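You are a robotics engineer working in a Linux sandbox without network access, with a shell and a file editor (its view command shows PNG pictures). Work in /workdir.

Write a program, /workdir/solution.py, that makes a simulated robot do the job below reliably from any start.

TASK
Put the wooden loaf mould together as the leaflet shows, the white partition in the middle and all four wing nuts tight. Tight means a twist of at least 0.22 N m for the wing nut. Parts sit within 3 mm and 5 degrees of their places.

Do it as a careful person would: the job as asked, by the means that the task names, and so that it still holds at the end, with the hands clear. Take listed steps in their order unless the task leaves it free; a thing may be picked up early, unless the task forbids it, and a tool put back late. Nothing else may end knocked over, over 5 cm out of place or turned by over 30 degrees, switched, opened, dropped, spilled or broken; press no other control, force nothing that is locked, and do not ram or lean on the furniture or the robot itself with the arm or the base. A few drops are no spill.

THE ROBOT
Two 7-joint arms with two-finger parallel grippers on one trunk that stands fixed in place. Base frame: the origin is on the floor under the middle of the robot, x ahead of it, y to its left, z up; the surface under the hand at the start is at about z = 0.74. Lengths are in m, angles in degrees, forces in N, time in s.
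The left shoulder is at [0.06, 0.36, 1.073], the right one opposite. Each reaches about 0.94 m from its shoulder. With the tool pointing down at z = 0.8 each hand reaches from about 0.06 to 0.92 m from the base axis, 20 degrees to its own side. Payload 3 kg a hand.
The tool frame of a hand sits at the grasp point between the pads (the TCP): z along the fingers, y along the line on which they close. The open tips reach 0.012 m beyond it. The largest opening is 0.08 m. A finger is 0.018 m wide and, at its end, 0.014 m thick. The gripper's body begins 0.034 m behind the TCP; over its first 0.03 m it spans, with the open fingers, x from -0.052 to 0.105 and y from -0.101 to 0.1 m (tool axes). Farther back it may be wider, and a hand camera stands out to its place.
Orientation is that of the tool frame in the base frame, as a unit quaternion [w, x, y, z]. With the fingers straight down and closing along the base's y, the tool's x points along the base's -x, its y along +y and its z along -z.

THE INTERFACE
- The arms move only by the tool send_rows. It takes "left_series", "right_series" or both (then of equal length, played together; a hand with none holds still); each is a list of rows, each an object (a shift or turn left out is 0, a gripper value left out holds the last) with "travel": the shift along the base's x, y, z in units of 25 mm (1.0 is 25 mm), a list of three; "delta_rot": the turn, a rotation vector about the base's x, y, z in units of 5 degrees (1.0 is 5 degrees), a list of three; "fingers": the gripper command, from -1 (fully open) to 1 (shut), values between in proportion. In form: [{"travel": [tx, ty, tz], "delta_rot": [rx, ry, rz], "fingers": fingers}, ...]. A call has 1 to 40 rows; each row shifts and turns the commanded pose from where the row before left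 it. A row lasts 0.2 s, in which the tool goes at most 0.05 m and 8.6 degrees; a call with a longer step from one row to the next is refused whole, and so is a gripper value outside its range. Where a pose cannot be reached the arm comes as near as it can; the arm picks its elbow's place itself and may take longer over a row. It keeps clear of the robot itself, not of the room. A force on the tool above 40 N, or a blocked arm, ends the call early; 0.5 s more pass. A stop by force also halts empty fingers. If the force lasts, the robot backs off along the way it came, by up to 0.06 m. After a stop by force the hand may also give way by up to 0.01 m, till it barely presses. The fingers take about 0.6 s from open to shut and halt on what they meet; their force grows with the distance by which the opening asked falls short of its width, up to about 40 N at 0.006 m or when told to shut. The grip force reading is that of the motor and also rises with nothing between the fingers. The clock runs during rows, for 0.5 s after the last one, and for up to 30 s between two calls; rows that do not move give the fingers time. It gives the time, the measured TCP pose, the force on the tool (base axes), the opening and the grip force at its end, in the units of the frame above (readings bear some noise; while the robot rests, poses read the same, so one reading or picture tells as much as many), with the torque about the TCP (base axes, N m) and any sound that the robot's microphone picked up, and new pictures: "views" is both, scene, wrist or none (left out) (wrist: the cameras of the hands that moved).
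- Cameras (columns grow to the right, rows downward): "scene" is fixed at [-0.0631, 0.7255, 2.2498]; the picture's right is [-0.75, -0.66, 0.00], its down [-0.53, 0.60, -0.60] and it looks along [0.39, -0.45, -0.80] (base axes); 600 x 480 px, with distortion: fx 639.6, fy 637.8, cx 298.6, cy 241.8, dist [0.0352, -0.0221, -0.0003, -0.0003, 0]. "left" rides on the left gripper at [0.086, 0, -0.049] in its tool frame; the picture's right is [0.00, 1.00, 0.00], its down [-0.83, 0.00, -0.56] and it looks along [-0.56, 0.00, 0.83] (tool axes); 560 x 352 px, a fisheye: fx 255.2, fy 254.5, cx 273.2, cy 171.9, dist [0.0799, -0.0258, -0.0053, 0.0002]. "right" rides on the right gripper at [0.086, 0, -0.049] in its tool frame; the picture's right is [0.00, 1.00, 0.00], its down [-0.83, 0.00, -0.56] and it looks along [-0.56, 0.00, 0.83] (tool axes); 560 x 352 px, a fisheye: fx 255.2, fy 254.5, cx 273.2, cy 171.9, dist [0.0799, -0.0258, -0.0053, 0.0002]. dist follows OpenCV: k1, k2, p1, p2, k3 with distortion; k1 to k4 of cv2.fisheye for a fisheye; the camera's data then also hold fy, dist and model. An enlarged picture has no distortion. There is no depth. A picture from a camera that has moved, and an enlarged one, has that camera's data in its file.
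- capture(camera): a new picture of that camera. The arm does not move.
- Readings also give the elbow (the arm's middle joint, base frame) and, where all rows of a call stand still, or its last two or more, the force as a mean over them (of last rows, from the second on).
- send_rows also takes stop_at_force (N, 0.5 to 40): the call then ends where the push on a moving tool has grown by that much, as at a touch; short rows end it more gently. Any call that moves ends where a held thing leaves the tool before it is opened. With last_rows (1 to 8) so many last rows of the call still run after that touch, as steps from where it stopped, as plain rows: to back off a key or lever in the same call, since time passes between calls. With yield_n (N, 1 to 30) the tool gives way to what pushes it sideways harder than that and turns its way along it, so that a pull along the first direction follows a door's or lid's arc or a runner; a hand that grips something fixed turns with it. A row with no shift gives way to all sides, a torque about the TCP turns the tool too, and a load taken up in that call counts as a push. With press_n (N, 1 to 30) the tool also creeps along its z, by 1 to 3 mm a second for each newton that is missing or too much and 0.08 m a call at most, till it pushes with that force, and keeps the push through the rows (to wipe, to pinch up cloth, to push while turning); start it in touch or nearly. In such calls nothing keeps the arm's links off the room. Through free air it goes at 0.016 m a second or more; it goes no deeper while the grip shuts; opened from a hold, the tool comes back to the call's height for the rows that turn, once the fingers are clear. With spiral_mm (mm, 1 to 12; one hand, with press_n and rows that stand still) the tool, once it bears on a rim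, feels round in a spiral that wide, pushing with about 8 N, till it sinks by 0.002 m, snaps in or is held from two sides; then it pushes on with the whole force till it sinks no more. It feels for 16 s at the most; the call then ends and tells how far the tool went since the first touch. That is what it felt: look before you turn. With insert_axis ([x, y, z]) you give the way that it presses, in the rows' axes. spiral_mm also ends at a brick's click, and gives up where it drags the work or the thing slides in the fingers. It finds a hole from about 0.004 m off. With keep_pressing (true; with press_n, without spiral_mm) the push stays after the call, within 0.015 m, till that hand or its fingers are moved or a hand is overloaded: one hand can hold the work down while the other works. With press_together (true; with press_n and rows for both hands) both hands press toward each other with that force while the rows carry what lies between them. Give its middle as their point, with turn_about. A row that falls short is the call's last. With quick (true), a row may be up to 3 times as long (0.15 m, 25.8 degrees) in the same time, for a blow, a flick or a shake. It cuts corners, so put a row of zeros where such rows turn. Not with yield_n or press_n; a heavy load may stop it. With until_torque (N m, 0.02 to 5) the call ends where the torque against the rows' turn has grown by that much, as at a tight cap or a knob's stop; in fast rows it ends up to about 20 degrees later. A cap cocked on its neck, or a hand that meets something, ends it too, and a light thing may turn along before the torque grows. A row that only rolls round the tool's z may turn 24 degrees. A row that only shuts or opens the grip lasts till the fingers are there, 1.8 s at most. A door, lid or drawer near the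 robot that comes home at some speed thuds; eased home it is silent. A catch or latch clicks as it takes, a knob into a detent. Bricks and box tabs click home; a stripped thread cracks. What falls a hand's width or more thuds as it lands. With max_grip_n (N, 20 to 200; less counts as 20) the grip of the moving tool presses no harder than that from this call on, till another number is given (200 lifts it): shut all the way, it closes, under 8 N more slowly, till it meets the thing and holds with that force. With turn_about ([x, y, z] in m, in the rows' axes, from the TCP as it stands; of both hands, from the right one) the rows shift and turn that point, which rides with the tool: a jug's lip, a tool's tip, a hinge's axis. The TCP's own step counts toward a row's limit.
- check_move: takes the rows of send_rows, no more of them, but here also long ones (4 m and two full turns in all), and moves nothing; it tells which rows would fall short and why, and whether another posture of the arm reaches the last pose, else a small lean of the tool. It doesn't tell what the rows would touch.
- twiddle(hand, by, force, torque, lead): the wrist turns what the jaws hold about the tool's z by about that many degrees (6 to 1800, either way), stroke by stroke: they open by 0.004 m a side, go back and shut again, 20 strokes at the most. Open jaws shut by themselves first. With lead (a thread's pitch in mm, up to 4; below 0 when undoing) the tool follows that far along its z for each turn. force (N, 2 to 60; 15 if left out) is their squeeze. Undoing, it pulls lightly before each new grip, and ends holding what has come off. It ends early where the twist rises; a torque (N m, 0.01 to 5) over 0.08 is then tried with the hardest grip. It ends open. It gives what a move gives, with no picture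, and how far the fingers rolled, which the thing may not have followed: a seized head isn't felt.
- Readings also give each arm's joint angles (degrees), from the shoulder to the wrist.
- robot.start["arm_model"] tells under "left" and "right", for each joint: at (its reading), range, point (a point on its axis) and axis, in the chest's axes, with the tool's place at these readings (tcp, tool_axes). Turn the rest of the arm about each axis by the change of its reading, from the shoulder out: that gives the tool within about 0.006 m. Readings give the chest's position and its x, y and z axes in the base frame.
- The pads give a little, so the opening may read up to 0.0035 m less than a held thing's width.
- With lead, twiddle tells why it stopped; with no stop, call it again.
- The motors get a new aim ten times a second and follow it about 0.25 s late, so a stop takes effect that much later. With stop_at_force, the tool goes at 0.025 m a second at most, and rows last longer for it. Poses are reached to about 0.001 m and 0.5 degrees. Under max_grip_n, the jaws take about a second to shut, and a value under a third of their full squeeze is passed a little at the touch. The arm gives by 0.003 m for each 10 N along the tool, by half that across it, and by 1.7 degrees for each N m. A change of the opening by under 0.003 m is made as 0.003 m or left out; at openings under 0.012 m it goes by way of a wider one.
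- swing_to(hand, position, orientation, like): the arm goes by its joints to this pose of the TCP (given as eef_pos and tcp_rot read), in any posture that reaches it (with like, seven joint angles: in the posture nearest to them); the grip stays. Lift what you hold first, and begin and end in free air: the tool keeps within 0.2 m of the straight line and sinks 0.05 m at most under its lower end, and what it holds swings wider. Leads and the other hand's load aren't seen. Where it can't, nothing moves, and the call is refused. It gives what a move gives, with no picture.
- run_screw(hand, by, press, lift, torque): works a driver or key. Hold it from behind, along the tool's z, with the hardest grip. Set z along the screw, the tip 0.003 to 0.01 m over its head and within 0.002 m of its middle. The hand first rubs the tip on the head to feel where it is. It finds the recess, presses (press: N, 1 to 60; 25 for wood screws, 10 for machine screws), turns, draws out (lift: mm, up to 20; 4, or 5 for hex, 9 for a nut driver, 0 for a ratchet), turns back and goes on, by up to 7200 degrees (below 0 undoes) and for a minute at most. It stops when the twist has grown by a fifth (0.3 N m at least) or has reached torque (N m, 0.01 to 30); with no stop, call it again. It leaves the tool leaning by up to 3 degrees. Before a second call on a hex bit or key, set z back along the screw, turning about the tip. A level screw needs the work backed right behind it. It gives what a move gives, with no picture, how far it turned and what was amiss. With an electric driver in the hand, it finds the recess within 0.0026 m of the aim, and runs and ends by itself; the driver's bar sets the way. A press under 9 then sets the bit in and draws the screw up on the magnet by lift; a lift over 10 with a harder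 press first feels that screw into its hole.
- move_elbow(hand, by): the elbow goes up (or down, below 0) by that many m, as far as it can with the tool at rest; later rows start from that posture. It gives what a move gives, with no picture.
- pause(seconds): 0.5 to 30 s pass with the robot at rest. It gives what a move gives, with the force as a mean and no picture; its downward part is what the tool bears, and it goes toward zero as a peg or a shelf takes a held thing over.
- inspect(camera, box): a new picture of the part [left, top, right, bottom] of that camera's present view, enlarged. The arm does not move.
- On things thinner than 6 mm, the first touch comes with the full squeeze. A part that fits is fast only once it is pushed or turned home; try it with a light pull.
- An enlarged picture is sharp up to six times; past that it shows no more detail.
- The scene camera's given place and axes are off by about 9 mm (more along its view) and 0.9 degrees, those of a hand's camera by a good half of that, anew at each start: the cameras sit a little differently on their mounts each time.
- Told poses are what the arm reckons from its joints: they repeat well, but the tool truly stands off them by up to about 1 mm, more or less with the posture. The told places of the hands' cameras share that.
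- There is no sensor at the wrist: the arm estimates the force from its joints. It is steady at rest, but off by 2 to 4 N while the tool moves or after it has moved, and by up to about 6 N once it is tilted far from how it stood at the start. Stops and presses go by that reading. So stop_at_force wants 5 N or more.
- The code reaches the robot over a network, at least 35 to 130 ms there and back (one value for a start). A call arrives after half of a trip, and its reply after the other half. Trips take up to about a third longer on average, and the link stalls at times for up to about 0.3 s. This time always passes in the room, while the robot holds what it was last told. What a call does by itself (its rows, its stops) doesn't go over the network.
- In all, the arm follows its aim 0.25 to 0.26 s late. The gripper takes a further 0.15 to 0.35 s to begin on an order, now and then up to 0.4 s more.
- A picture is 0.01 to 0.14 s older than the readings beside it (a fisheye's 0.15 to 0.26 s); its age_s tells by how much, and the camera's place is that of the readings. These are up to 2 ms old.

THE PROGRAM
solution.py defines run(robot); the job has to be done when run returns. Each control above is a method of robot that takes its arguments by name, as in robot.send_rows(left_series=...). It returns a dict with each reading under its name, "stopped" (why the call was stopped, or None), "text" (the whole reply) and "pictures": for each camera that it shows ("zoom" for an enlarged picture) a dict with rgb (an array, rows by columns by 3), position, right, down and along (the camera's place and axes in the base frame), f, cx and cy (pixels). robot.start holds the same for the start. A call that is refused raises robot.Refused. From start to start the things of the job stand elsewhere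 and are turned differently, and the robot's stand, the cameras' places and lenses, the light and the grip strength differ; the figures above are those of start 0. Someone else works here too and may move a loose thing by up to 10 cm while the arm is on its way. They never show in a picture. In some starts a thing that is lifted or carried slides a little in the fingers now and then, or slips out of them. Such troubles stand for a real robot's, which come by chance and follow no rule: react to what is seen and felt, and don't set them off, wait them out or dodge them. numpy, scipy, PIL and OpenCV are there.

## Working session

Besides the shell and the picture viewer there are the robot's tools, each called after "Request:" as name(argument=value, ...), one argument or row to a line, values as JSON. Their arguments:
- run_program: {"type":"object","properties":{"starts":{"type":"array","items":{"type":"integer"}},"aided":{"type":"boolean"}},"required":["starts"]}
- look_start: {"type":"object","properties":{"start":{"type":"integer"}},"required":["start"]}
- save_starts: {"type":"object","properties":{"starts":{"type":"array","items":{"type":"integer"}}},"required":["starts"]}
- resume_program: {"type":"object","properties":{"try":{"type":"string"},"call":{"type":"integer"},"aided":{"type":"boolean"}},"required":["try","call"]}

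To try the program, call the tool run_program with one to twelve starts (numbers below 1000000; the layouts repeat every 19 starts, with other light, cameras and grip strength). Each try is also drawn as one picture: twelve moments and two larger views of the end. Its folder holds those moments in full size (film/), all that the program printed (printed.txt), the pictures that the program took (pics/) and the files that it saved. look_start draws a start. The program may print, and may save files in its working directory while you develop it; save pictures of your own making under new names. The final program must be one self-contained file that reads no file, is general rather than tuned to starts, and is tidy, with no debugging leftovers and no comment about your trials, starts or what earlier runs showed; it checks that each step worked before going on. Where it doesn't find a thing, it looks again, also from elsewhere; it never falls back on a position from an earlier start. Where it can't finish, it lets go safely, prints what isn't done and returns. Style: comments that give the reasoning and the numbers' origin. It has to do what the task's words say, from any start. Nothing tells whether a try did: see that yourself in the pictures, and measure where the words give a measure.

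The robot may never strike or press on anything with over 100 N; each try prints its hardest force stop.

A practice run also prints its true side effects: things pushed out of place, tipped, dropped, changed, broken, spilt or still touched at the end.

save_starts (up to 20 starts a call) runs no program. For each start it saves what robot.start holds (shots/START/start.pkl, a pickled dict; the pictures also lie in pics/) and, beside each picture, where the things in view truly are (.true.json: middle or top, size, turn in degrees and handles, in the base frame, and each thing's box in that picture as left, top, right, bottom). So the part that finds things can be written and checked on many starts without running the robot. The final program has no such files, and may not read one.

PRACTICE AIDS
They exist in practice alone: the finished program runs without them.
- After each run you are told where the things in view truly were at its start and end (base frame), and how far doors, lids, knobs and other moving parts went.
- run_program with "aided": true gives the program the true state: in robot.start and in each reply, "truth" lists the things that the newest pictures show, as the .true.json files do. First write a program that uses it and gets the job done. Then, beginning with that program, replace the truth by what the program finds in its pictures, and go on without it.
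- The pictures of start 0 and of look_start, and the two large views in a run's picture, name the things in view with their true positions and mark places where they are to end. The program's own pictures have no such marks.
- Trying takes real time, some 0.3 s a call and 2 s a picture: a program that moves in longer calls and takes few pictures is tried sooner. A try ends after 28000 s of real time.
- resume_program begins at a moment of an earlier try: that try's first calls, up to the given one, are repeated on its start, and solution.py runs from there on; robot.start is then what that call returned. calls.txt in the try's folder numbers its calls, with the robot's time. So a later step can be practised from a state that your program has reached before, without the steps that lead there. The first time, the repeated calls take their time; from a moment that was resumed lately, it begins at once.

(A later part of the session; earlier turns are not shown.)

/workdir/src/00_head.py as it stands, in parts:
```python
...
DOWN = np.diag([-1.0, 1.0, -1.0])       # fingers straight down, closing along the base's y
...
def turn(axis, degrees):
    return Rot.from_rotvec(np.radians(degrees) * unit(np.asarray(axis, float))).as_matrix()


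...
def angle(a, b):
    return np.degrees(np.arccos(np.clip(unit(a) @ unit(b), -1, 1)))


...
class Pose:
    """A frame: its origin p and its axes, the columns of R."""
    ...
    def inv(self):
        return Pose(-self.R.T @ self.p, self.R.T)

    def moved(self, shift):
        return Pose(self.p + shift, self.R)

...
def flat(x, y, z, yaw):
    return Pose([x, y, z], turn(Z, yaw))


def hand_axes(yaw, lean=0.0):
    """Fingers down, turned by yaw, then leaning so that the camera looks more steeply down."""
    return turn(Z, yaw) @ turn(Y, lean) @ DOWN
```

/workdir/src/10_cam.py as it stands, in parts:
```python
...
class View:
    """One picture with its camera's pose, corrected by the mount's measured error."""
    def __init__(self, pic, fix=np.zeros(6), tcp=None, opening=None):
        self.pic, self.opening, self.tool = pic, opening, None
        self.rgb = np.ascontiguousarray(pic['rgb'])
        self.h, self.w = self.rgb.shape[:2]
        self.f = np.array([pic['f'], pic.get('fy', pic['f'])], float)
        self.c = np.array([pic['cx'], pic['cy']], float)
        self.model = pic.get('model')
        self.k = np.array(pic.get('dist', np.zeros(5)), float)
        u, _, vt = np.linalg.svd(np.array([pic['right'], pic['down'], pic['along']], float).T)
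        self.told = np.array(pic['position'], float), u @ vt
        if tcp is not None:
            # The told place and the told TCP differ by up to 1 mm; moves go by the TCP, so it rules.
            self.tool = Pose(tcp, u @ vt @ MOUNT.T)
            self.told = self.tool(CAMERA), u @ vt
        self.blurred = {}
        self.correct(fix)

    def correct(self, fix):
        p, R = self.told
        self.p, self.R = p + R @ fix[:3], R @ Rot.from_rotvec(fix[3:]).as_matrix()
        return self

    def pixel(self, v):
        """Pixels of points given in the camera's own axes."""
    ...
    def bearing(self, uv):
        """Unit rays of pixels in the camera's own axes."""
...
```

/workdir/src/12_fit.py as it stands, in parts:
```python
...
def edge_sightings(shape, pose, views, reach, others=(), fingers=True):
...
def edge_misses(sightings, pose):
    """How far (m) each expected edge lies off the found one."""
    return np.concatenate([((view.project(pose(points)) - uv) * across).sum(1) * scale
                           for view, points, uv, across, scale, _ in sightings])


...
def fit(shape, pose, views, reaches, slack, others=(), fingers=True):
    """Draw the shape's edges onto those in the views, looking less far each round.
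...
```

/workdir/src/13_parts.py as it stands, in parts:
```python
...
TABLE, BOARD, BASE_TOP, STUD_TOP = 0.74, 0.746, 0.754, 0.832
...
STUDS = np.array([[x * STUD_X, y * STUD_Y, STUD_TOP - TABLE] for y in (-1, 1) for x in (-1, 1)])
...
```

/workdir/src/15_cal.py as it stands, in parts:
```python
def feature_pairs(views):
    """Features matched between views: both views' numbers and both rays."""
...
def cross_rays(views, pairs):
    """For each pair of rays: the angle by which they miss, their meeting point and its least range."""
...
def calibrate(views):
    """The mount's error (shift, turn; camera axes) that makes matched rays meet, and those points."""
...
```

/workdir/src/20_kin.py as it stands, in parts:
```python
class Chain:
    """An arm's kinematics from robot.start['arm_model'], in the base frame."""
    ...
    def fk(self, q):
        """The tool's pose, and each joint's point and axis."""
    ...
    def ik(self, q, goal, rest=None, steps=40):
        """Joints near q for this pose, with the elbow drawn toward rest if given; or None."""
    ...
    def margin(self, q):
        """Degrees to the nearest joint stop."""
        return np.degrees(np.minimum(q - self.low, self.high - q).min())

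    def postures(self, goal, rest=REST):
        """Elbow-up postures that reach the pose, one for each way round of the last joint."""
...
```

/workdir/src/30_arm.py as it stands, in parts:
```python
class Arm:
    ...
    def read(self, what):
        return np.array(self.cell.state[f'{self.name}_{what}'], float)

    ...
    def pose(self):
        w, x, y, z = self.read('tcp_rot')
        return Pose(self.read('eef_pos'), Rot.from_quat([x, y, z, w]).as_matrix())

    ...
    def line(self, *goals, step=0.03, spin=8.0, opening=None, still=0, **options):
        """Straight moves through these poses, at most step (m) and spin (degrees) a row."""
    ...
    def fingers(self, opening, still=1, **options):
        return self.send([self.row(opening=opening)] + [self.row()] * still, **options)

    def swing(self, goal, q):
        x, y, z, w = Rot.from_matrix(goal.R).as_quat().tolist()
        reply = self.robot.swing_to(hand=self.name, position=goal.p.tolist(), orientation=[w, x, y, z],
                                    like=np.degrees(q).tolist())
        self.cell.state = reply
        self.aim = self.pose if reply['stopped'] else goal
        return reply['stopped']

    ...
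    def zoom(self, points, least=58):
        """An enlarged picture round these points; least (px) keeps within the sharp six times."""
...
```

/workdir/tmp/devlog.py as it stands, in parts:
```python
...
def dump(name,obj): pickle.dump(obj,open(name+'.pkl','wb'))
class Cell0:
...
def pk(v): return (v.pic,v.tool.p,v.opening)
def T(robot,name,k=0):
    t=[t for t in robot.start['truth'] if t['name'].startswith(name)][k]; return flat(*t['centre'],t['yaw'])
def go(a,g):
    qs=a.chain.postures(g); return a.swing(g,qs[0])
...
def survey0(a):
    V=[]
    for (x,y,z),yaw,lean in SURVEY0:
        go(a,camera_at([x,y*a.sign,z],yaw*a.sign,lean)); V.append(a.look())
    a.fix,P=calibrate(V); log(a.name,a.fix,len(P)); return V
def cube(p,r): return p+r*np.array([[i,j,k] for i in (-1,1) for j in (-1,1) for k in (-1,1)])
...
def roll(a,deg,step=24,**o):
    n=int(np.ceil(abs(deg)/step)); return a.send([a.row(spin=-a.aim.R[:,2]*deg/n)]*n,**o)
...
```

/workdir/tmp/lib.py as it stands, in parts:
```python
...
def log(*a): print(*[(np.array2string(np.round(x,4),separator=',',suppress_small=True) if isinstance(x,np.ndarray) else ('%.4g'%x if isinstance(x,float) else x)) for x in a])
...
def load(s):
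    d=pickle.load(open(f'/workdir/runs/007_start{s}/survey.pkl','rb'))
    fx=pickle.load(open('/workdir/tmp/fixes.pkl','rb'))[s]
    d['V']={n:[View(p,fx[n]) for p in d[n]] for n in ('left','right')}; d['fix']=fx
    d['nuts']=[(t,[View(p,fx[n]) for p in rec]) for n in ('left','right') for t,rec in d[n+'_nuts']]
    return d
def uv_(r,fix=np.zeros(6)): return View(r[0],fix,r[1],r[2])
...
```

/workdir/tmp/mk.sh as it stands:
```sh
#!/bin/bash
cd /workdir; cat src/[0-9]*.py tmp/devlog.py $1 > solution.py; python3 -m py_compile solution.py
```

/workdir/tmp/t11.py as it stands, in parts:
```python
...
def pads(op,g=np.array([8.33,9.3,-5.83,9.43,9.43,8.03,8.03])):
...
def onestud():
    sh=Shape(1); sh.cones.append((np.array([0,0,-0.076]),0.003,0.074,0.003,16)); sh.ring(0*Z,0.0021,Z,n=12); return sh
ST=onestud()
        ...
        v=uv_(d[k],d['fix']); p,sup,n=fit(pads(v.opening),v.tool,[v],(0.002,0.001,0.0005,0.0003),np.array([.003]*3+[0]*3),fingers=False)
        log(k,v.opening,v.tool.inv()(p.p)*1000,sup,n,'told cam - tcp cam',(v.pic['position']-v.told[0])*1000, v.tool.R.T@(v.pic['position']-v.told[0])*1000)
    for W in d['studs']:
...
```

```bash
cd /workdir; sed -i "s/self.c = np.array(\[pic\['cx'\], pic\['cy'\]\], float)/self.c = np.array([pic['cx'], pic['cy']]) - 0.5  # told from the picture's corner, not its first pixel/" src/10_cam.py; cat > tmp/t14.py <<'EOF'
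exec(open('/workdir/tmp/lib.py').read())
exec(open('/workdir/tmp/t11.py').read().split('ST=onestud()')[0].split('\n',1)[1]); ST=onestud()
for s in (13,16,17,18):
  d=pickle.load(open(f'/workdir/runs/010_start{s}/e1.pkl','rb'))
  for mode in ('tcp','told'):
    mk=(lambda r,f:uv_(r,f)) if mode=='tcp' else (lambda r,f:View(r[0],f))
    V=[mk(r,np.zeros(6)) for r in d['survey']]; fix,P=calibrate(V)
    log('start',s,mode,fix*1000,'was',d['fix']*1000)
    if mode=='told': continue
    v=uv_(d['open'],fix); p,sup,n=fit(pads(v.opening),v.tool,[v],(0.002,0.001,0.0005,0.0003),np.array([.003]*3+[0]*3),fingers=False)
    log('   fingers',v.tool.inv()(p.p)*1000,sup)
EOF
python3 tmp/t14.py
```

```text
start 13 tcp [-1.9713, 2.5092, 8.3771,-5.065 ,-7.9062,-2.7703] was [-1.7724, 2.9171, 8.4554,-6.2992,-6.3016,-2.4446]
   fingers [0.515 ,0.5685,0.3184] 0.9282
start 13 told [-1.9815, 2.4382, 8.4906,-5.1468,-8.0578,-3.0961] was [-1.7724, 2.9171, 8.4554,-6.2992,-6.3016,-2.4446]
start 16 tcp [ 1.191 , 1.0838,-3.36  ,-0.6191,-7.7069, 3.9055] was [ 1.4335, 1.4474,-3.3685,-1.9998,-6.1627, 3.8481]
   fingers [-0.3698, 0.7524, 0.7244] 0.9052
start 16 told [ 1.0831, 0.9958,-2.7113,-0.7025,-7.3307, 3.6478] was [ 1.4335, 1.4474,-3.3685,-1.9998,-6.1627, 3.8481]
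start 17 tcp [ 6.61  , 2.9789, 3.8318,12.6915, 0.0398, 8.2535] was [ 6.78  , 3.356 , 3.7944,11.3534, 1.6817, 8.4453]
   fingers [-0.8886, 0.5317, 0.4106] 0.9449
start 17 told [ 6.4542, 3.0829, 3.5073,12.6475,-0.0578, 8.032 ] was [ 6.78  , 3.356 , 3.7944,11.3534, 1.6817, 8.4453]
start 18 tcp [ 1.6674, 1.8144,-0.1656,-1.1609, 5.8183,-5.2038] was [ 1.8324, 2.0948,-0.2269,-2.6149, 7.3859,-4.9958]
   fingers [0.1062,0.5772,0.847 ] 0.9335
start 18 told [ 1.7766, 1.9934,-0.1144,-0.5217, 5.7613,-5.0474] was [ 1.8324, 2.0948,-0.2269,-2.6149, 7.3859,-4.9958]
```

```bash
cd /workdir; cat > tmp/t15.py <<'EOF'
exec(open('/workdir/tmp/lib.py').read())
exec(open('/workdir/tmp/t11.py').read().split('ST=onestud()')[0].split('\n',1)[1]); ST=onestud()
for s in (13,16,17,18):
  d=pickle.load(open(f'/workdir/runs/010_start{s}/e1.pkl','rb'))
  V=[uv_(r) for r in d['survey']]; fix0,P=calibrate(V)
  for mode in ('tcp','told'):
    fix=fix0.copy()
    G=[[uv_(r,fix) for r in W] for W in d['studs']]
    if mode=='told':
        for W in G:
            for v in W: v.told=(np.array(v.pic['position']),v.told[1]); v.correct(fix)
    ps=[Pose(np.mean([v.tool.p for v in W],0)-0.08*Z) for W in G]
    for reach in (0.003,0.002,0.0015,0.001,0.0006,0.0004):
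        S=[edge_sightings(ST,p,W,reach) for p,W in zip(ps,G)]
        def res(x):
            r=[]
            for i,si in enumerate(S):
                for v in G[i]: v.correct(x[:6])
                r.append(edge_misses(si,ps[i].moved(x[6+3*i:9+3*i]))*np.concatenate([a[5] for a in si])*1000)
            return np.r_[np.concatenate(r),(x[:6]-fix0)*np.array([100,100,100,200,200,200])*0.5]
        o=least_squares(res,np.r_[fix,np.zeros(9)],loss='cauchy',f_scale=reach*300,x_scale=1e-3); res(o.x)
        fix=o.x[:6]; ps=[p.moved(o.x[6+3*i:9+3*i]) for i,p in enumerate(ps)]
    log('start',s,mode,(fix-fix0)*1000,'med',np.median(np.abs(o.fun)),np.array([p.p for p in ps]).ravel())
    for p,W in zip(ps,G):
        out=[]
        for v in W:
            q,su,_=fit(ST,p,[v],(0.001,0.0005,0.0003),np.array([.003,.003,0]+[0]*3)); out.append(v.tool.R.T@(q.p-p.p)*1000)
        log('     ',np.array(out)[:,:2].round(2).tolist())
    v=uv_(d['open'],fix); p,sup,n=fit(pads(v.opening),v.tool,[v],(0.002,0.001,0.0005,0.0003),np.array([.003]*3+[0]*3),fingers=False)
    log('   fingers',v.tool.inv()(p.p)*1000,sup)
EOF
python3 tmp/t15.py
```

```text
start 13 tcp [-0.5303, 2.008 ,-5.845 ,-0.9373,-0.3105,-0.0498] med 0.05358 [ 0.7857,-0.0703, 0.8355, 0.5711, 0.0732, 0.8354, 0.5533,-0.0295, 0.8354]
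      [[-0.02, -0.01], [0.09, 0.08], [-0.18, -0.08], [0.02, 0.11]]
      [[0.11, -0.01], [-0.02, -0.01], [-0.03, 0.0], [-0.11, -0.03]]
      [[-0.03, -0.06], [-0.14, 0.04], [0.02, -0.06], [0.17, 0.06]]
   fingers [ 2.0649, 0.0254,-0.7093] 0.355
start 13 told [ -0.539 ,  4.3419,-10.1127, -0.4366, -0.7456, -0.3349] med 0.05553 [ 0.7855,-0.0697, 0.839 , 0.5709, 0.0737, 0.8389, 0.5529,-0.0288, 0.8388]
      [[-0.08, 0.01], [-0.01, 0.04], [0.16, -0.01], [0.14, 0.18]]
      [[0.33, -0.28], [-0.06, -0.06], [-0.05, -0.01], [0.05, -0.05]]
      [[-0.03, 0.03], [-0.0, -0.02], [0.1, 0.0], [0.02, 0.01]]
   fingers [ 1.3863,-0.514 ,-0.2522] 0.1836
start 16 tcp [-0.9812,-1.7057,-0.4232,-0.7748, 2.5093, 0.2899] med 0.04592 [ 0.803 , 0.0515, 0.8293, 0.5564,-0.0242, 0.8292, 0.5684, 0.0792, 0.8289]
      [[-0.1, -0.01], [0.11, -0.04], [0.14, 0.04], [0.23, -0.06]]
      [[-0.09, 0.0], [0.02, -0.01], [0.04, -0.0], [0.04, 0.0]]
      [[0.07, 0.01], [0.01, 0.09], [0.07, 0.08], [-0.17, -0.14]]
   fingers [1.2047,0.018 ,1.2516] 0.9019
start 16 told [ -1.062 , -8.8787, -0.7519,-37.9098,  2.7835,  0.4176] med 0.03714 [ 0.8035, 0.0506, 0.8267, 0.557 ,-0.025 , 0.8265, 0.5692, 0.0781, 0.8267]
      [[0.1, 0.03], [-0.09, -0.05], [-0.04, -0.04], [-0.01, 0.15]]
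      [[-0.1, -0.01], [-0.0, -0.02], [-0.0, -0.0], [0.01, 0.0]]
      [[-0.0, -0.01], [0.03, 0.02], [-0.0, 0.03], [-0.03, -0.03]]
   fingers [-0.3156,-0.046 , 1.63  ] 0.2718
start 17 tcp [ -0.1552, -8.4749,  0.4692,-29.6558, -1.5525, -0.5726] med 0.04466 [ 0.758 ,-0.1002, 0.8265, 0.5905, 0.0959, 0.8264, 0.5454, 0.002 , 0.8263]
      [[0.07, -0.03], [-0.02, 0.07], [-0.04, -0.3], [-0.03, 0.02]]
      [[-0.04, 0.07], [0.06, -0.03], [-0.05, 0.06], [0.04, -0.01]]
      [[0.06, -0.03], [0.04, -0.07], [-0.11, -0.02], [0.01, -0.05]]
   fingers [-0.1246,-0.1031, 0.4404] 0.1711
start 17 told [-0.6063,-2.2624,-0.9531,-1.0695, 0.3174, 0.1144] med 0.0534 [ 0.7586,-0.1004, 0.829 , 0.591 , 0.0957, 0.8291, 0.5459, 0.002 , 0.8288]
      [[-0.03, -0.01], [0.23, 0.05], [-0.13, -0.15], [0.67, -0.28]]
      [[-0.05, 0.03], [0.14, -0.04], [0.07, 0.08], [-0.07, -0.01]]
      [[-0.0, -0.05], [-0.11, -0.0], [0.08, -0.04], [-0.01, -0.01]]
   fingers [ 1.4577,-0.0528, 0.8126] 0.9437
start 18 tcp [-0.5645,-1.4454, 0.635 ,-0.7309, 0.8058, 0.3032] med 0.05505 [ 0.564 , 0.2071, 0.8291, 0.6519,-0.0352, 0.8293, 0.5481,-0.0284, 0.8294]
      [[0.06, -0.07], [-0.18, -0.01], [0.13, -0.07], [-0.23, -0.05]]
      [[-0.0, 0.06], [0.02, 0.03], [0.0, 0.04], [-0.01, 0.09]]
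      [[0.25, 0.1], [-0.26, -0.04], [-0.26, 0.19], [0.03, -0.09]]
   fingers [0.9116,0.0984,0.9295] 0.4015
start 18 told [ -0.6198,  8.8471,-14.8266, -0.6818,  1.129 ,  0.4503] med 0.05352 [ 0.5637, 0.2077, 0.8468, 0.6514,-0.0347, 0.8467, 0.5478,-0.0279, 0.8473]
      [[0.09, 0.03], [-0.1, -0.06], [0.1, 0.09], [-0.33, -0.09]]
      [[0.1, 0.07], [0.16, 0.04], [-0.47, 0.08], [-0.15, 0.03]]
      [[-0.15, -0.06], [-0.01, -0.12], [0.04, 0.0], [0.14, -0.01]]
   fingers [-0.1705,-0.3231,-0.4911] 0.09264
```

```bash
cd /workdir; cat >> tmp/lib.py <<'EOF'
import json
def truth(s):
    tr=json.load(open(f'/workdir/shots/{s%19}/pics/000_scene.true.json')); return tr if isinstance(tr,list) else tr['things']
def start(s): return pickle.load(open(f'/workdir/shots/{s}/start.pkl','rb'))
def chains(s):
    st=start(s); return {n:Chain(st['arm_model'][n],np.array(st['chest position'])) for n in ('left','right')}
EOF
cat > tmp/t16.py <<'EOF'
exec(open('/workdir/tmp/lib.py').read())
for s in range(19):
    tr=truth(s); C=chains(s)
    b=[t for t in tr if t['name'].startswith('stud')]
    if not b: print(s,'no base'); continue
    B=flat(*b[0]['centre'][:2],TABLE,b[0]['yaw'])
    def reach(p):
        o=''
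        for n,c in C.items():
            qs=c.postures(Pose(p,DOWN)); d=np.linalg.norm(p[:2]-c.point[1][:2])
            o+=(n[0].upper() if qs else '-')+'%.2f'%d
        return o
    far=max(np.linalg.norm(np.array(t['centre'][:2])-C['left' if t['centre'][1]>B.p[1] else 'right'].point[1][:2]) for t in tr if t['name']=='wing nut')
    print(s,B.p[:2],b[0]['yaw'],'studs',[reach(p+0.03*Z) for p in B(STUDS)],'sides',[reach(B([0,y,0.16])) for y in (-.052,.052)],'nut %.2f'%far)
c=C['left']; print(c.point.round(3),np.degrees(c.low),np.degrees(c.high))
for z in (0.76,0.84,0.9,0.95,1.0):
    print(z,max(r for r in np.arange(0.6,0.9,0.005) if c.postures(Pose([0.06+r,0.36,z],DOWN))))
EOF
python3 tmp/t16.py
```

```text
0 [ 0.628 -0.056] -35.0 studs ['L0.59R0.55', '-0.82R0.66', 'L0.59R0.65', '-0.82R0.75'] sides ['L0.71R0.60', 'L0.70R0.69'] nut 0.70
1 [0.715 0.079] -97.0 studs ['L0.64-0.84', 'L0.71R0.67', 'L0.74-0.91', 'L0.80R0.76'] sides ['L0.66R0.75', 'L0.76-0.83'] nut 0.71
2 [ 0.62 -0.03] -90.0 studs ['L0.58R0.68', 'L0.72R0.55', 'L0.67R0.76', 'L0.80R0.65'] sides ['L0.64R0.61', 'L0.73R0.70'] nut 0.60
3 [ 0.715 -0.036] -93.0 studs ['L0.67R0.75', 'L0.79R0.63', 'L0.77-0.84', '-0.87R0.73'] sides ['L0.72R0.69', '-0.81R0.78'] nut 0.62
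4 [ 0.521 -0.084] 3.0 studs ['L0.61R0.41', 'L0.76R0.63', 'L0.52R0.47', 'L0.69R0.67'] sides ['L0.68R0.52', 'L0.60R0.56'] nut 0.59
5 [0.698 0.058] -86.0 studs ['L0.61R0.79', 'L0.73R0.66', 'L0.71-0.87', '-0.81R0.76'] sides ['L0.66R0.72', 'L0.75-0.81'] nut 0.69
6 [ 0.673 -0.068] -141.0 studs ['L0.74R0.79', 'L0.67R0.55', '-0.84R0.81', 'L0.78R0.58'] sides ['L0.70R0.67', 'L0.80R0.69'] nut 0.65
7 [0.683 0.004] -33.0 studs ['L0.60R0.63', '-0.83R0.74', 'L0.61R0.73', '-0.84-0.83'] sides ['L0.72R0.68', 'L0.72R0.77'] nut 0.57
8 [0.571 0.087] 80.0 studs ['L0.67R0.63', 'L0.61R0.80', 'L0.58R0.56', 'L0.50R0.75'] sides ['L0.63R0.71', 'L0.53R0.65'] nut 0.58
9 [ 0.629 -0.076] -103.0 studs ['L0.63R0.68', 'L0.73R0.52', 'L0.73R0.75', '-0.82R0.61'] sides ['L0.67R0.60', 'L0.76R0.68'] nut 0.43
10 [ 0.622 -0.049] 89.0 studs ['-0.81R0.64', 'L0.68R0.75', 'L0.73R0.54', 'L0.59R0.67'] sides ['L0.74R0.69', 'L0.65R0.60'] nut 0.65
11 [0.613 0.072] -96.0 studs ['L0.54R0.76', 'L0.63R0.58', 'L0.64-0.82', 'L0.72R0.67'] sides ['L0.58R0.67', 'L0.67R0.74'] nut 0.63
12 [0.654 0.07 ] -80.0 studs ['L0.55R0.75', 'L0.70R0.64', 'L0.65-0.84', 'L0.78R0.74'] sides ['L0.62R0.69', 'L0.70R0.78'] nut 0.67
13 [0.678 0.002] -10.0 studs ['L0.63R0.59', '-0.84R0.78', 'L0.59R0.67', '-0.81-0.84'] sides ['L0.73R0.68', 'L0.70R0.75'] nut 0.73
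14 [ 0.579 -0.022] 165.0 studs ['L0.74R0.74', 'L0.52R0.59', 'L0.77R0.67', 'L0.56R0.50'] sides ['L0.63R0.66', 'L0.67R0.58'] nut 0.65
15 [0.53  0.145] 14.0 studs ['L0.47R0.56', 'L0.64R0.77', 'L0.39R0.63', 'L0.59-0.82'] sides ['L0.55R0.66', 'L0.49R0.72'] nut 0.42
16 [0.68  0.014] 173.0 studs ['L0.81-0.85', 'L0.58R0.67', '-0.84R0.79', 'L0.63R0.60'] sides ['L0.69R0.76', 'L0.73R0.69'] nut 0.71
17 [ 0.674 -0.002] -26.0 studs ['L0.60R0.61', '-0.84R0.74', 'L0.59R0.70', '-0.83-0.82'] sides ['L0.72R0.67', 'L0.71R0.75'] nut 0.61
18 [0.608 0.086] 86.0 studs ['L0.71R0.67', 'L0.63-0.83', 'L0.62R0.59', 'L0.53R0.76'] sides ['L0.66R0.75', 'L0.57R0.67'] nut 0.35
[[ 0.06   0.36   1.073]
 [ 0.06   0.36   1.073]
 [-0.054  0.359  1.368]
 [ 0.022  0.353  1.398]
 [ 0.377  0.332  1.23 ]
 [ 0.377  0.332  1.23 ]
 [ 0.465  0.328  1.123]] [-164.  -99. -164.    6. -164.  -33. -209.] [164.  99. 164. 174. 164. 179. 119.]
0.76 0.7950000000000002
0.84 0.8050000000000002
0.9 0.8050000000000002
0.95 0.8000000000000002
1.0 0.7950000000000002
```

```bash
cd /workdir; cat > tmp/e2.py <<'EOF'
def run(robot):
    c=Cell0(robot); out={}
    B=T(robot,'studded'); B=Pose([*B.p[:2],TABLE],B.R)
    for b in c.arms.values(): go(b,Pose([0.35,0.45*b.sign,1.1],DOWN))
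    for n,a in c.arms.items():
        V=survey0(a); o=out[n]={'fix':a.fix,'survey':[pk(v) for v in V],'studs':[],'fingers':[]}
        for sg in (-1,1): o['fingers'].append(pk(a.zoom(a.pose(np.array([[x,sg*(0.04+y),z] for x in (-.012,.012) for y in (-.004,.018) for z in (-0.016,.016)])))))
        S=B(STUDS); s=S[np.argmin(np.linalg.norm(S[:,:2]-[0.06,0.36*a.sign],axis=1))]; o['stud']=s
        for h,lean in ((0.03,0),(0.14,0),(0.07,30),(0.07,-25)):
            for q7 in (-170,-80,10,100):
                G=Pose(s+[0,0,h],DOWN); q=a.chain.postures(G)[0]; q[6]=np.radians(q7); R=a.chain.fk(q)[0].R@turn(Y,lean)
                G=Pose(s-R[:,2]*h,R); q=a.chain.ik(q,G)
                if q is None or a.chain.margin(q)<3: continue
                if q7==-170 or lean: a.line(a.aim.moved(Z*0.08)); a.swing(G.moved(Z*0.08),a.chain.ik(q,G.moved(Z*0.08)) if a.chain.ik(q,G.moved(Z*0.08)) is not None else q); a.line(G)
                else: roll(a,-90)
                c.state=robot.pause(seconds=0.8); o['studs'].append(pk(a.zoom(np.r_[cube(s,0.01),cube(s-0.07*Z,0.015)])))
        a.line(a.aim.moved(Z*0.1)); dump('e2',out); go(a,Pose([0.35,0.45*a.sign,1.1],DOWN))
    a=c.arms['right']; a.fingers(0.036)
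    for yaw in (-90,-130):
      for lean in (45,55,65,75,85):
        g=Pose([0.42,0.03,0.88],hand_axes(yaw,lean))
        if lean==45:
            qs=a.chain.postures(g.moved(Z*0.1)); log([np.degrees(q) for q in qs]); a.swing(g.moved(Z*0.1),qs[0])
        a.line(g); a.line(g.moved(-Z*0.05),still=3)
        s=a.line(g.moved(-Z*0.135),step=0.003,stop_at_force=9)
        log(yaw,lean,a.pose.p,angle(a.pose.R[:,2],-Z),np.degrees(a.q).round(0),a.read('contact_force'),a.read('ft_torque'),s and s[:60])
        a.line(Pose(g.p,a.aim.R))
EOF
tmp/mk.sh tmp/e2.py
```

```text
(no output)
```

Request:
run_program(
  starts=[17,16,7,3],
  aided=true,
)

```text
start 17: the program ran to its end; ended at 350 s after 221 calls; force stops 0; side effects: none; picture: runs/011_start17/film.png
truly, at the start (base frame, m): studded base board middle [0.674, -0.002, 0.786], turned -26.0 degrees; grooved side middle [0.676, 0.209, 0.779], turned -1.0 degrees; end wall middle [0.719, 0.311, 0.779], turned -91.0 degrees; grooved side middle [0.676, -0.205, 0.779], turned -7.0 degrees; end wall middle [0.706, -0.287, 0.779], turned -97.0 degrees; loaf partition middle [0.697, -0.356, 0.779], turned -97.0 degrees; wing nut middle [0.633, 0.327, 0.752], turned 53.0 degrees; wing nut middle [0.67, 0.388, 0.752], turned -16.0 degrees; wing nut middle [0.506, -0.266, 0.747], turned 157.0 degrees; wing nut middle [0.554, -0.328, 0.756], turned -22.0 degrees; right mould parts board middle [0.666, -0.277, 0.749], turned -97.0 degrees; left mould parts board middle [0.678, 0.281, 0.749], turned -91.0 degrees
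truly, at the end (base frame, m): studded base board middle [0.674, -0.002, 0.786], turned -26.0 degrees; grooved side middle [0.676, 0.209, 0.779], turned -1.0 degrees; end wall middle [0.719, 0.311, 0.779], turned -91.0 degrees; grooved side middle [0.676, -0.205, 0.779], turned -7.0 degrees; end wall middle [0.706, -0.287, 0.779], turned -97.0 degrees; loaf partition middle [0.697, -0.356, 0.779], turned -97.0 degrees; wing nut middle [0.633, 0.327, 0.752], turned 53.0 degrees; wing nut middle [0.67, 0.388, 0.752], turned -16.0 degrees; wing nut middle [0.506, -0.266, 0.747], turned 157.0 degrees; wing nut middle [0.554, -0.328, 0.756], turned -22.0 degrees

start 16: the program ran to its end; ended at 338 s after 221 calls; force stops 0; side effects: none; picture: runs/011_start16/film.png
truly, at the start (base frame, m): studded base board middle [0.68, 0.014, 0.786], turned 173.0 degrees; grooved side middle [0.685, 0.323, 0.779], turned 23.0 degrees; end wall middle [0.682, 0.432, 0.779], turned -67.0 degrees; grooved side middle [0.661, -0.175, 0.779], turned -8.0 degrees; end wall middle [0.69, -0.257, 0.779], turned -98.0 degrees; loaf partition middle [0.68, -0.326, 0.779], turned -98.0 degrees; wing nut middle [0.563, 0.343, 0.756], turned 13.0 degrees; wing nut middle [0.764, 0.463, 0.752], turned 3.0 degrees; wing nut middle [0.534, -0.206, 0.752], turned -118.0 degrees; wing nut middle [0.539, -0.334, 0.752], turned -9.0 degrees; left mould parts board middle [0.657, 0.389, 0.749], turned -67.0 degrees; right mould parts board middle [0.651, -0.246, 0.749], turned -98.0 degrees
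truly, at the end (base frame, m): studded base board middle [0.68, 0.014, 0.786], turned 173.0 degrees; grooved side middle [0.685, 0.323, 0.779], turned 23.0 degrees; end wall middle [0.682, 0.432, 0.779], turned -67.0 degrees; grooved side middle [0.661, -0.175, 0.779], turned -8.0 degrees; end wall middle [0.69, -0.257, 0.779], turned -98.0 degrees; loaf partition middle [0.68, -0.326, 0.779], turned -98.0 degrees; wing nut middle [0.563, 0.343, 0.756], turned 13.0 degrees; wing nut middle [0.764, 0.463, 0.752], turned 3.0 degrees; wing nut middle [0.534, -0.206, 0.752], turned -118.0 degrees

start 7: the program ran to its end; ended at 350 s after 221 calls; force stops 0; side effects: none; picture: runs/011_start7/film.png
truly, at the start (base frame, m): studded base board middle [0.683, 0.004, 0.786], turned -33.0 degrees; grooved side middle [0.688, 0.236, 0.779], turned -169.0 degrees; end wall middle [0.686, 0.311, 0.779], turned -91.0 degrees; grooved side middle [0.653, -0.222, 0.779], turned -4.0 degrees; end wall middle [0.688, -0.301, 0.779], turned -94.0 degrees; loaf partition middle [0.684, -0.371, 0.779], turned -94.0 degrees; wing nut middle [0.504, 0.26, 0.752], turned -173.0 degrees; wing nut middle [0.633, 0.367, 0.752], turned 97.0 degrees; wing nut middle [0.512, -0.279, 0.752], turned -157.0 degrees; wing nut middle [0.587, -0.387, 0.752], turned -92.0 degrees; right mould parts board middle [0.649, -0.294, 0.749], turned -94.0 degrees; left mould parts board middle [0.646, 0.281, 0.749], turned -91.0 degrees
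truly, at the end (base frame, m): studded base board middle [0.683, 0.004, 0.786], turned -33.0 degrees; grooved side middle [0.688, 0.236, 0.779], turned -169.0 degrees; end wall middle [0.686, 0.311, 0.779], turned -91.0 degrees; grooved side middle [0.653, -0.222, 0.779], turned -4.0 degrees; end wall middle [0.688, -0.301, 0.779], turned -94.0 degrees; loaf partition middle [0.684, -0.371, 0.779], turned -94.0 degrees; wing nut middle [0.504, 0.26, 0.752], turned -173.0 degrees; wing nut middle [0.633, 0.367, 0.752], turned 97.0 degrees; wing nut middle [0.512, -0.279, 0.752], turned -157.0 degrees; wing nut middle [0.587, -0.387, 0.752], turned -92.0 degrees

start 3: the program ran to its end; ended at 335 s after 216 calls; force stops 0; side effects: none; picture: runs/011_start3/film.png
truly, at the start (base frame, m): studded base board middle [0.715, -0.036, 0.786], turned -93.0 degrees; grooved side middle [0.708, 0.208, 0.779], turned -164.0 degrees; end wall middle [0.675, 0.305, 0.779], turned -94.0 degrees; grooved side middle [0.659, -0.255, 0.779], turned 1.0 degrees; end wall middle [0.717, -0.347, 0.779], turned -95.0 degrees; loaf partition middle [0.711, -0.416, 0.779], turned -95.0 degrees; wing nut middle [0.486, 0.299, 0.752], turned 62.0 degrees; wing nut middle [0.684, 0.365, 0.752], turned -133.0 degrees; wing nut middle [0.539, -0.332, 0.752], turned -153.0 degrees; wing nut middle [0.611, -0.37, 0.752], turned 16.0 degrees; left mould parts board middle [0.633, 0.278, 0.749], turned -94.0 degrees; right mould parts board middle [0.677, -0.338, 0.749], turned -95.0 degrees
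truly, at the end (base frame, m): studded base board middle [0.715, -0.036, 0.786], turned -93.0 degrees; grooved side middle [0.708, 0.208, 0.779], turned -164.0 degrees; end wall middle [0.675, 0.305, 0.779], turned -94.0 degrees; grooved side middle [0.659, -0.255, 0.779], turned 1.0 degrees; wing nut middle [0.486, 0.299, 0.752], turned 62.0 degrees; wing nut middle [0.684, 0.365, 0.752], turned -133.0 degrees
```

```bash
cd /workdir; tail -n 12 runs/011_start17/log.txt | cut -c1-200; tail -n 12 runs/011_start3/log.txt | cut -c1-130
cat > tmp/t17.py <<'EOF'
exec(open('/workdir/tmp/lib.py').read())
exec(open('/workdir/tmp/t11.py').read().split('ST=onestud()')[0].split('\n',1)[1]); ST=onestud()
for s in (17,16,7,3):
  D=pickle.load(open(f'/workdir/runs/011_start{s}/e2.pkl','rb'))
  for arm,d in D.items():
    fix0=d['fix']; fix=fix0.copy()
    W=[uv_(r,fix) for r in d['studs']]; p=Pose(d['stud'])
    for reach in (0.003,0.002,0.0015,0.001,0.0006,0.0004):
        S=edge_sightings(ST,p,W,reach)
        def res(x):
            for v in W: v.correct(x[:6])
            return np.r_[edge_misses(S,p.moved(x[6:]))*np.concatenate([a[5] for a in S])*1000,(x[:6]-fix0)*50]
        o=least_squares(res,np.r_[fix,np.zeros(3)],loss='cauchy',f_scale=reach*300,x_scale=1e-3); res(o.x)
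        fix=o.x[:6]; p=p.moved(o.x[6:])
    F=[uv_(r,fix) for r in d['fingers']]; q,sup,n=fit(pads(F[0].opening),F[0].tool,F,(0.002,0.001,0.0005,0.0003),np.array([.003]*3+[0]*3),fingers=False)
    log('start',s,arm,len(W),((fix-fix0)*1000).round(2),'med',np.median(np.abs(o.fun)),p.p,'fingers',(F[0].tool.inv()(q.p)*1000).round(2),sup)
EOF
python3 tmp/t17.py
```

```text
-90 55 [0.4195,0.0302,0.7562] 54.54 [ 19., 36., 19.,129.,114., 37., 13.] [0.8,0.3,1.5] [-0.28, 0.09, 0.27] stopped in row 28 (right hand): the force on the tool change
-90 65 [0.4207,0.0301,0.768 ] 65.22 [ 15., 37., 19.,131.,115., 49.,  8.] [ 1.5,-2. ,-1.9] [0.09,0.07,0.38] stopped in row 24 (right hand): the force on the tool change
-90 75 [0.4204,0.0303,0.7784] 74.95 [ 12., 39., 19.,132.,113., 60.,  5.] [ 1.1,-2.3, 0.6] [-0.02, 0.05, 0.56] stopped in row 20 (right hand): the force on the tool change
-90 85 [0.4197,0.03  ,0.7881] 85.24 [  8., 42., 19.,131.,111., 71.,  3.] [ 1.1,-2.3,-0.7] [ 0.08,-0.04, 0.59] stopped in row 17 (right hand): the force on the tool change
[array([  22.17463816,    2.74406297,   22.55343182,  154.35800279,
         -8.04707301,  -21.90649932, -177.01597248]), array([ 50.12635568,   3.68966201,   1.21676606, 129.00093299,
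       157.23749677,  -2.5246926 ,  23.63732135])]
-130 45 [0.4223,0.0326,0.886 ] 42.84 [  36.,  20.,  11., 151.,  -0., -33.,-185.] [-0.3,-1.4, 1.6] [ 0.  ,-0.04, 0.26] None
-130 55 [0.4243,0.0324,0.9823] 51.86 [   9.,   8.,  38., 155.,   1., -33.,-186.] [-1.2,-2.6, 0.6] [ 0.19,-0.13, 0.14] None
-130 65 [0.424 ,0.0323,0.9833] 61.59 [ 131., -43., -91., 142.,-154.,  28., -66.] [ 1.7,-1.9, 1.5] [0.15,0.01,0.43] None
-130 75 [0.4237,0.0321,0.9843] 71.62 [ 125., -97., -98., 149.,-164.,  48.,-110.] [-0.2, 0. , 1. ] [-0.03,-0.09, 0.36] None
-130 85 [0.4241,0.0321,1.0711] 80.95 [ 125., -99., -89., 151.,-164.,  48.,-109.] [ 3. , 0. ,-0.8] [-0.03,-0.04, 0.37] None
-90 55 [0.4197,0.0301,0.7564] 54.65 [ 20., 36., 18.,129.,115., 37., 13.] [-1.3,-0.4, 1.3] [ 0.13,-0.14, 0.  ] stopped in row 28 (r
-90 65 [0.4201,0.0307,0.7683] 65.4 [ 16., 36., 18.,131.,115., 50.,  8.] [-1.2, 1.4, 0. ] [-0.05,-0.17,-0.19] stopped in row 23 (ri
-90 75 [0.4199,0.0299,0.7784] 75 [ 12., 38., 18.,132.,114., 60.,  6.] [-2.4,-1.2, 0.4] [ 0.18,-0.26,-0.33] stopped in row 20 (righ
-90 85 [0.42  ,0.0301,0.788 ] 85.07 [  9., 42., 18.,132.,111., 71.,  3.] [-1.4,-1.2,-0.9] [ 0.32,-0.2 ,-0.17] stopped in row 16 (r
[array([  22.18655195,    2.80669119,   22.552734  ,  154.32995577,
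         -7.96712754,  -21.94034209, -177.10944065]), array([ 50.27155581,   3.72379942,   1.10935024, 128.99318594,
       156.90341505,  -2.50601452,  24.00149006])]
-130 45 [0.4225,0.0318,0.8916] 43.02 [  33.,  19.,  13., 151.,  -0., -32.,-186.] [-1.7, 0.2,-0.1] [-0.06,-0.35,-0.15] None
-130 55 [0.4223,0.0323,0.8925] 52.94 [ 143., -50.,-106., 140.,-152.,  31., -74.] [-2.1,-0.4, 0.8] [-0.02,-0.11,-0.12] None
-130 65 [0.4229,0.0317,0.8947] 62.61 [ 127., -99.,-107., 146.,-164.,  49.,-113.] [-1.5,-0.9,-0.8] [ 0.12,-0.15, 0.1 ] None
-130 75 [0.4235,0.0314,0.9823] 71.87 [ 125., -98., -99., 149.,-164.,  48.,-111.] [-2.6,-0.4, 0.1] [ 0.06,-0.25,-0.28] None
-130 85 [0.4239,0.0308,1.0693] 81.15 [ 125., -99., -90., 150.,-164.,  47.,-109.] [-2.8,-0.6, 0.7] [ 0.07,-0.13,-0.21] None
start 17 left 15 [ -1.83,  0.18, -0.54,  1.02,  9.46,-11.47] med 0.05905 [0.5906,0.0968,0.8321] fingers [0.33,0.1 ,0.04] 0.6422
start 17 right 15 [-1.26,-1.82,-3.76,-8.05, 3.09,-3.83] med 0.06452 [0.5455,0.002 ,0.8321] fingers [ 1.49, 0.14,-1.41] 0.7038
start 16 left 15 [ -1.04, -1.91, -4.08,-11.47,  1.51,  2.37] med 0.06257 [0.5685,0.0791,0.8322] fingers [ 2.21, 0.4 ,-0.3 ] 0.2157
start 16 right 15 [-1.56,-1.97,-2.66,-9.79, 6.58,-6.58] med 0.0574 [ 0.5566,-0.0249, 0.8325] fingers [ 2.22, 0.21,-1.24] 0.4007
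start 7 left 15 [-0.2 , 0.73,-0.53, 3.46,-0.27, 0.64] med 0.05429 [0.5563,0.0239,0.8321] fingers [-0.12, 0.08, 0.91] 0.9081
start 7 right 15 [-0.85,-1.26,-1.07,-4.91, 0.57, 0.71] med 0.06908 [0.5558,0.0243,0.8319] fingers [ 1.16, 0.07,-0.73] 0.8182
start 3 left 14 [-0.35,-1.17,-3.23,-6.1 ,-0.97, 1.35] med 0.05703 [0.67  ,0.0851,0.8321] fingers [ 1.86,-0.07,-1.64] 0.8357
start 3 right 15 [-2.02,-1.83,-2.37,-9.04, 8.58,-9.79] med 0.07331 [ 0.6564,-0.1505, 0.8319] fingers [ 1.62,-0.22,-1.49] 0.6103
```

```bash
cd /workdir; cat > tmp/t17.py <<'EOF'
exec(open('/workdir/tmp/lib.py').read())
exec(open('/workdir/tmp/t11.py').read().split('ST=onestud()')[0].split('\n',1)[1]); ST=onestud()
for s in (17,16,7,3):
  D=pickle.load(open(f'/workdir/runs/011_start{s}/e2.pkl','rb'))
  for arm,d in D.items():
    fix0=d['fix']; fix=fix0.copy()
    V=[uv_(r,fix) for r in d['survey']]; pairs=feature_pairs(V); miss,P,near=cross_rays(V,pairs); k=(np.abs(miss)<0.004)&(near>0.12)&(near<0.9)&(P[:,2]<1.03); pairs=[a[k] for a in pairs]
    W=[uv_(r,fix) for r in d['studs']]; p=Pose(d['stud'])
    for reach in (0.003,0.002,0.0015,0.001,0.0006,0.0004):
        S=edge_sightings(ST,p,W,reach)
        def res(x):
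            for v in W+V: v.correct(x[:6])
            return np.r_[edge_misses(S,p.moved(x[6:]))*np.concatenate([a[5] for a in S])*1000,cross_rays(V,pairs)[0]*120]
        o=least_squares(res,np.r_[fix,np.zeros(3)],loss='cauchy',f_scale=reach*300,x_scale=1e-3); res(o.x)
        fix=o.x[:6]; p=p.moved(o.x[6:])
    F=[uv_(r,fix) for r in d['fingers']]; q,sup,n=fit(pads(F[0].opening),F[0].tool,F,(0.002,0.001,0.0005,0.0003),np.array([.003]*3+[0]*3),fingers=False)
    out=[]
    for v in W:
        q_,su,_=fit(ST,p,[v],(0.001,0.0005,0.0003),np.array([.003,.003,0]+[0]*3)); out.append(v.R.T@(q_.p-p.p)*1000)
    log('start',s,arm,len(W),((fix-fix0)*1000).round(2),'med',np.median(np.abs(o.fun[:-k.sum()])),p.p,'fingers',(F[0].tool.inv()(q.p)*1000).round(2),sup)
    log('      ',np.array(out)[:,0].round(1).tolist(),np.array(out)[:,1].round(1).tolist())
EOF
python3 tmp/t17.py
```

```text
start 17 left 15 [-0.64,-0.04,-0.73,-0.37, 1.09, 0.37] med 0.06856 [0.5907,0.0968,0.8322] fingers [ 0.43,-0.14,-0.27] 0.7441
       [-0.1, -0.0, 0.1, 0.0, 0.1, -0.1, -0.1, -0.1, -0.3, -0.3, -0.1, 0.1, 0.2, -0.0, 0.4] [0.3, -0.2, 0.0, -0.1, -0.0, 0.0, 0.1, 0.1, 0.0, 0.1, -0.1, -0.2, 0.1, -0.2, -0.3]
start 17 right 15 [-1.18,-1.04,-2.52,-3.27, 2.2 ,-2.46] med 0.06616 [0.5454,0.002 ,0.8321] fingers [ 0.52, 0.11,-0.42] 0.8291
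       [-0.1, 0.0, -0.0, 0.0, -0.2, -0.0, -0.2, 0.0, 0.0, 0.1, 0.2, -0.0, 0.0, 0.1, -0.0] [-0.3, -0.0, 0.1, 0.3, -0.1, 0.1, 0.1, 0.1, -0.0, 0.1, 0.2, -0.1, -0.1, 0.1, -0.1]
start 16 left 15 [-1.  ,-0.13,-1.26,-0.77, 1.56, 1.32] med 0.06487 [0.5685,0.0791,0.8322] fingers [ 0.71,-0.07,-0.74] 0.8898
       [0.2, 0.0, -0.1, -0.1, -0.0, 0.1, -0.0, -0.0, -0.2, 0.3, -0.0, -0.1, -0.0, -0.1, 0.1] [0.2, -0.3, -0.3, -0.3, 0.0, -0.1, -0.1, -0.1, -0.2, 0.1, 0.1, 0.2, 0.2, -0.0, 0.1]
start 16 right 15 [-0.78,-0.62,-0.82,-1.63, 1.43, 0.04] med 0.07109 [ 0.5566,-0.0248, 0.8324] fingers [ 0.5 ,-0.  ,-0.74] 0.8508
       [0.0, -0.0, 0.1, -0.0, -0.0, -0.1, -0.0, -0.0, -0.3, 0.0, -0.1, -0.0, 0.2, 0.1, 0.1] [-0.1, -0.1, 0.0, -0.0, -0.1, 0.0, 0.0, 0.0, 0.1, -0.0, 0.2, -0.0, 0.1, 0.2, -0.3]
start 7 left 15 [-0.29, 0.08,-0.55, 0.04, 0.39,-0.06] med 0.05479 [0.5563,0.0239,0.832 ] fingers [0.22,0.09,0.94] 0.9138
       [-0.0, -0.0, -0.0, -0.0, 0.1, 0.0, 0.0, 0.0, -0.0, -0.3, 0.1, 0.1, 0.0, -0.0, 0.0] [-0.2, 0.1, 0.1, 0.1, -0.1, 0.2, 0.3, 0.3, -0.2, -0.0, -0.5, -0.1, -0.0, -0.4, -0.0]
start 7 right 15 [-0.97,-0.71,-0.61,-1.74, 1.55,-0.99] med 0.07088 [0.5559,0.0243,0.832 ] fingers [ 0.73, 0.06,-0.42] 0.6903
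       [0.0, -0.1, -0.0, 0.1, -0.2, 0.1, -0.0, -0.0, 0.2, 0.1, 0.1, -0.0, -0.1, -0.0, 0.0] [0.1, 0.0, 0.0, 0.1, -0.2, 0.2, -0.1, 0.1, -0.1, 0.1, 0.1, -0.1, -0.3, 0.1, -0.2]
start 3 left 14 [-0.52,-0.48,-1.84,-1.54, 0.5 ,-0.44] med 0.06051 [0.67  ,0.0851,0.832 ] fingers [ 0.82,-0.04,-0.51] 0.9309
       [0.1, -0.0, -0.0, -0.0, 0.0, 0.1, -0.0, 0.1, 0.1, -0.0, 0.0, -0.1, -0.0, -0.0] [0.1, 0.1, 0.1, 0.1, 0.1, 0.3, 0.2, 0.0, 0.0, 0.0, -0.1, 0.3, -0.3, -0.1]
start 3 right 15 [-1.07,-0.67,-1.01,-1.74, 1.8 ,-1.74] med 0.09386 [ 0.6563,-0.1504, 0.8319] fingers [ 0.86,-0.01,-0.58] 0.8694
       [0.1, -0.0, -0.2, -0.0, -0.2, -0.2, 0.1, -0.1, -0.0, -0.2, -0.3, 0.1, 0.2, 0.1, 0.1] [0.0, -0.3, -0.1, 0.1, -0.2, 0.1, 0.0, -0.1, 0.1, 0.1, 0.0, -0.1, -0.0, 0.0, -0.0]
```

```bash
cd /workdir; cat > tmp/t18.py <<'EOF'
exec(open('/workdir/tmp/lib.py').read())
exec(open('/workdir/tmp/t11.py').read().split('ST=onestud()')[0].split('\n',1)[1]); ST=onestud()
R={}
for s in (17,16,7,3):
  D=pickle.load(open(f'/workdir/runs/011_start{s}/e2.pkl','rb'))
  for arm,d in D.items():
    fix0=d['fix']
    V=[uv_(r,fix0) for r in d['survey']]; pairs=feature_pairs(V); miss,P,near=cross_rays(V,pairs); k=(np.abs(miss)<0.004)&(near>0.12)&(near<0.9)&(P[:,2]<1.03); pairs=[a[k] for a in pairs]
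    ua,ub=V[0].pixel(pairs[2]),V[0].pixel(pairs[3])
    def res(x):
        for v in V: v.correct(x[:6]); v.c=c0+x[6:8]*1000; v.f=f0*(1+x[8])
        return cross_rays(V,[pairs[0],pairs[1],V[0].bearing(ua),V[0].bearing(ub)])[0]
    c0=V[0].c.copy(); f0=V[0].f.copy()
    o=least_squares(res,np.r_[fix0,0,0,0],loss='cauchy',f_scale=0.001,x_scale=1e-3)
    log(s,arm,k.sum(),((o.x-np.r_[fix0,0,0,0])*1000).round(2),np.median(np.abs(o.fun))*255,np.median(np.abs(res(np.r_[fix0,0,0,0])))*255)
EOF
python3 tmp/t18.py
```

```text
17 left 683 [ 0.01,-0.11,-0.22, 0.23,-0.18, 0.11,-0.04,-0.12, 0.24] 0.1696 0.1689
17 right 491 [-0.12, 0.09, 1.32,-0.97,-1.88, 0.31,-0.54, 0.32,-1.81] 0.2066 0.211
16 left 681 [-0.72, 0.45, 0.35,-1.38,-4.13, 0.04,-1.37, 0.59,-0.14] 0.1704 0.1728
16 right 680 [ 0.31, 0.31, 0.43,-1.18, 1.91,-0.15, 0.62, 0.42,-0.79] 0.1789 0.1872
7 left 760 [ 0.44, 0.38,-2.27,-3.01, 0.94, 0.26, 0.4 , 0.83, 4.29] 0.1673 0.178
7 right 658 [-0.06, 0.38,-0.8 ,-1.54, 0.35, 0.06, 0.07, 0.54, 1.27] 0.206 0.2088
3 left 572 [ 0.09,-0.02,-0.5 ,-0.48, 0.9 ,-0.04, 0.28, 0.09, 0.8 ] 0.1672 0.1729
3 right 568 [-0.06, 0.43,-0.33,-2.29, 0.37,-0.11, 0.07, 0.73, 0.56] 0.1716 0.173
```

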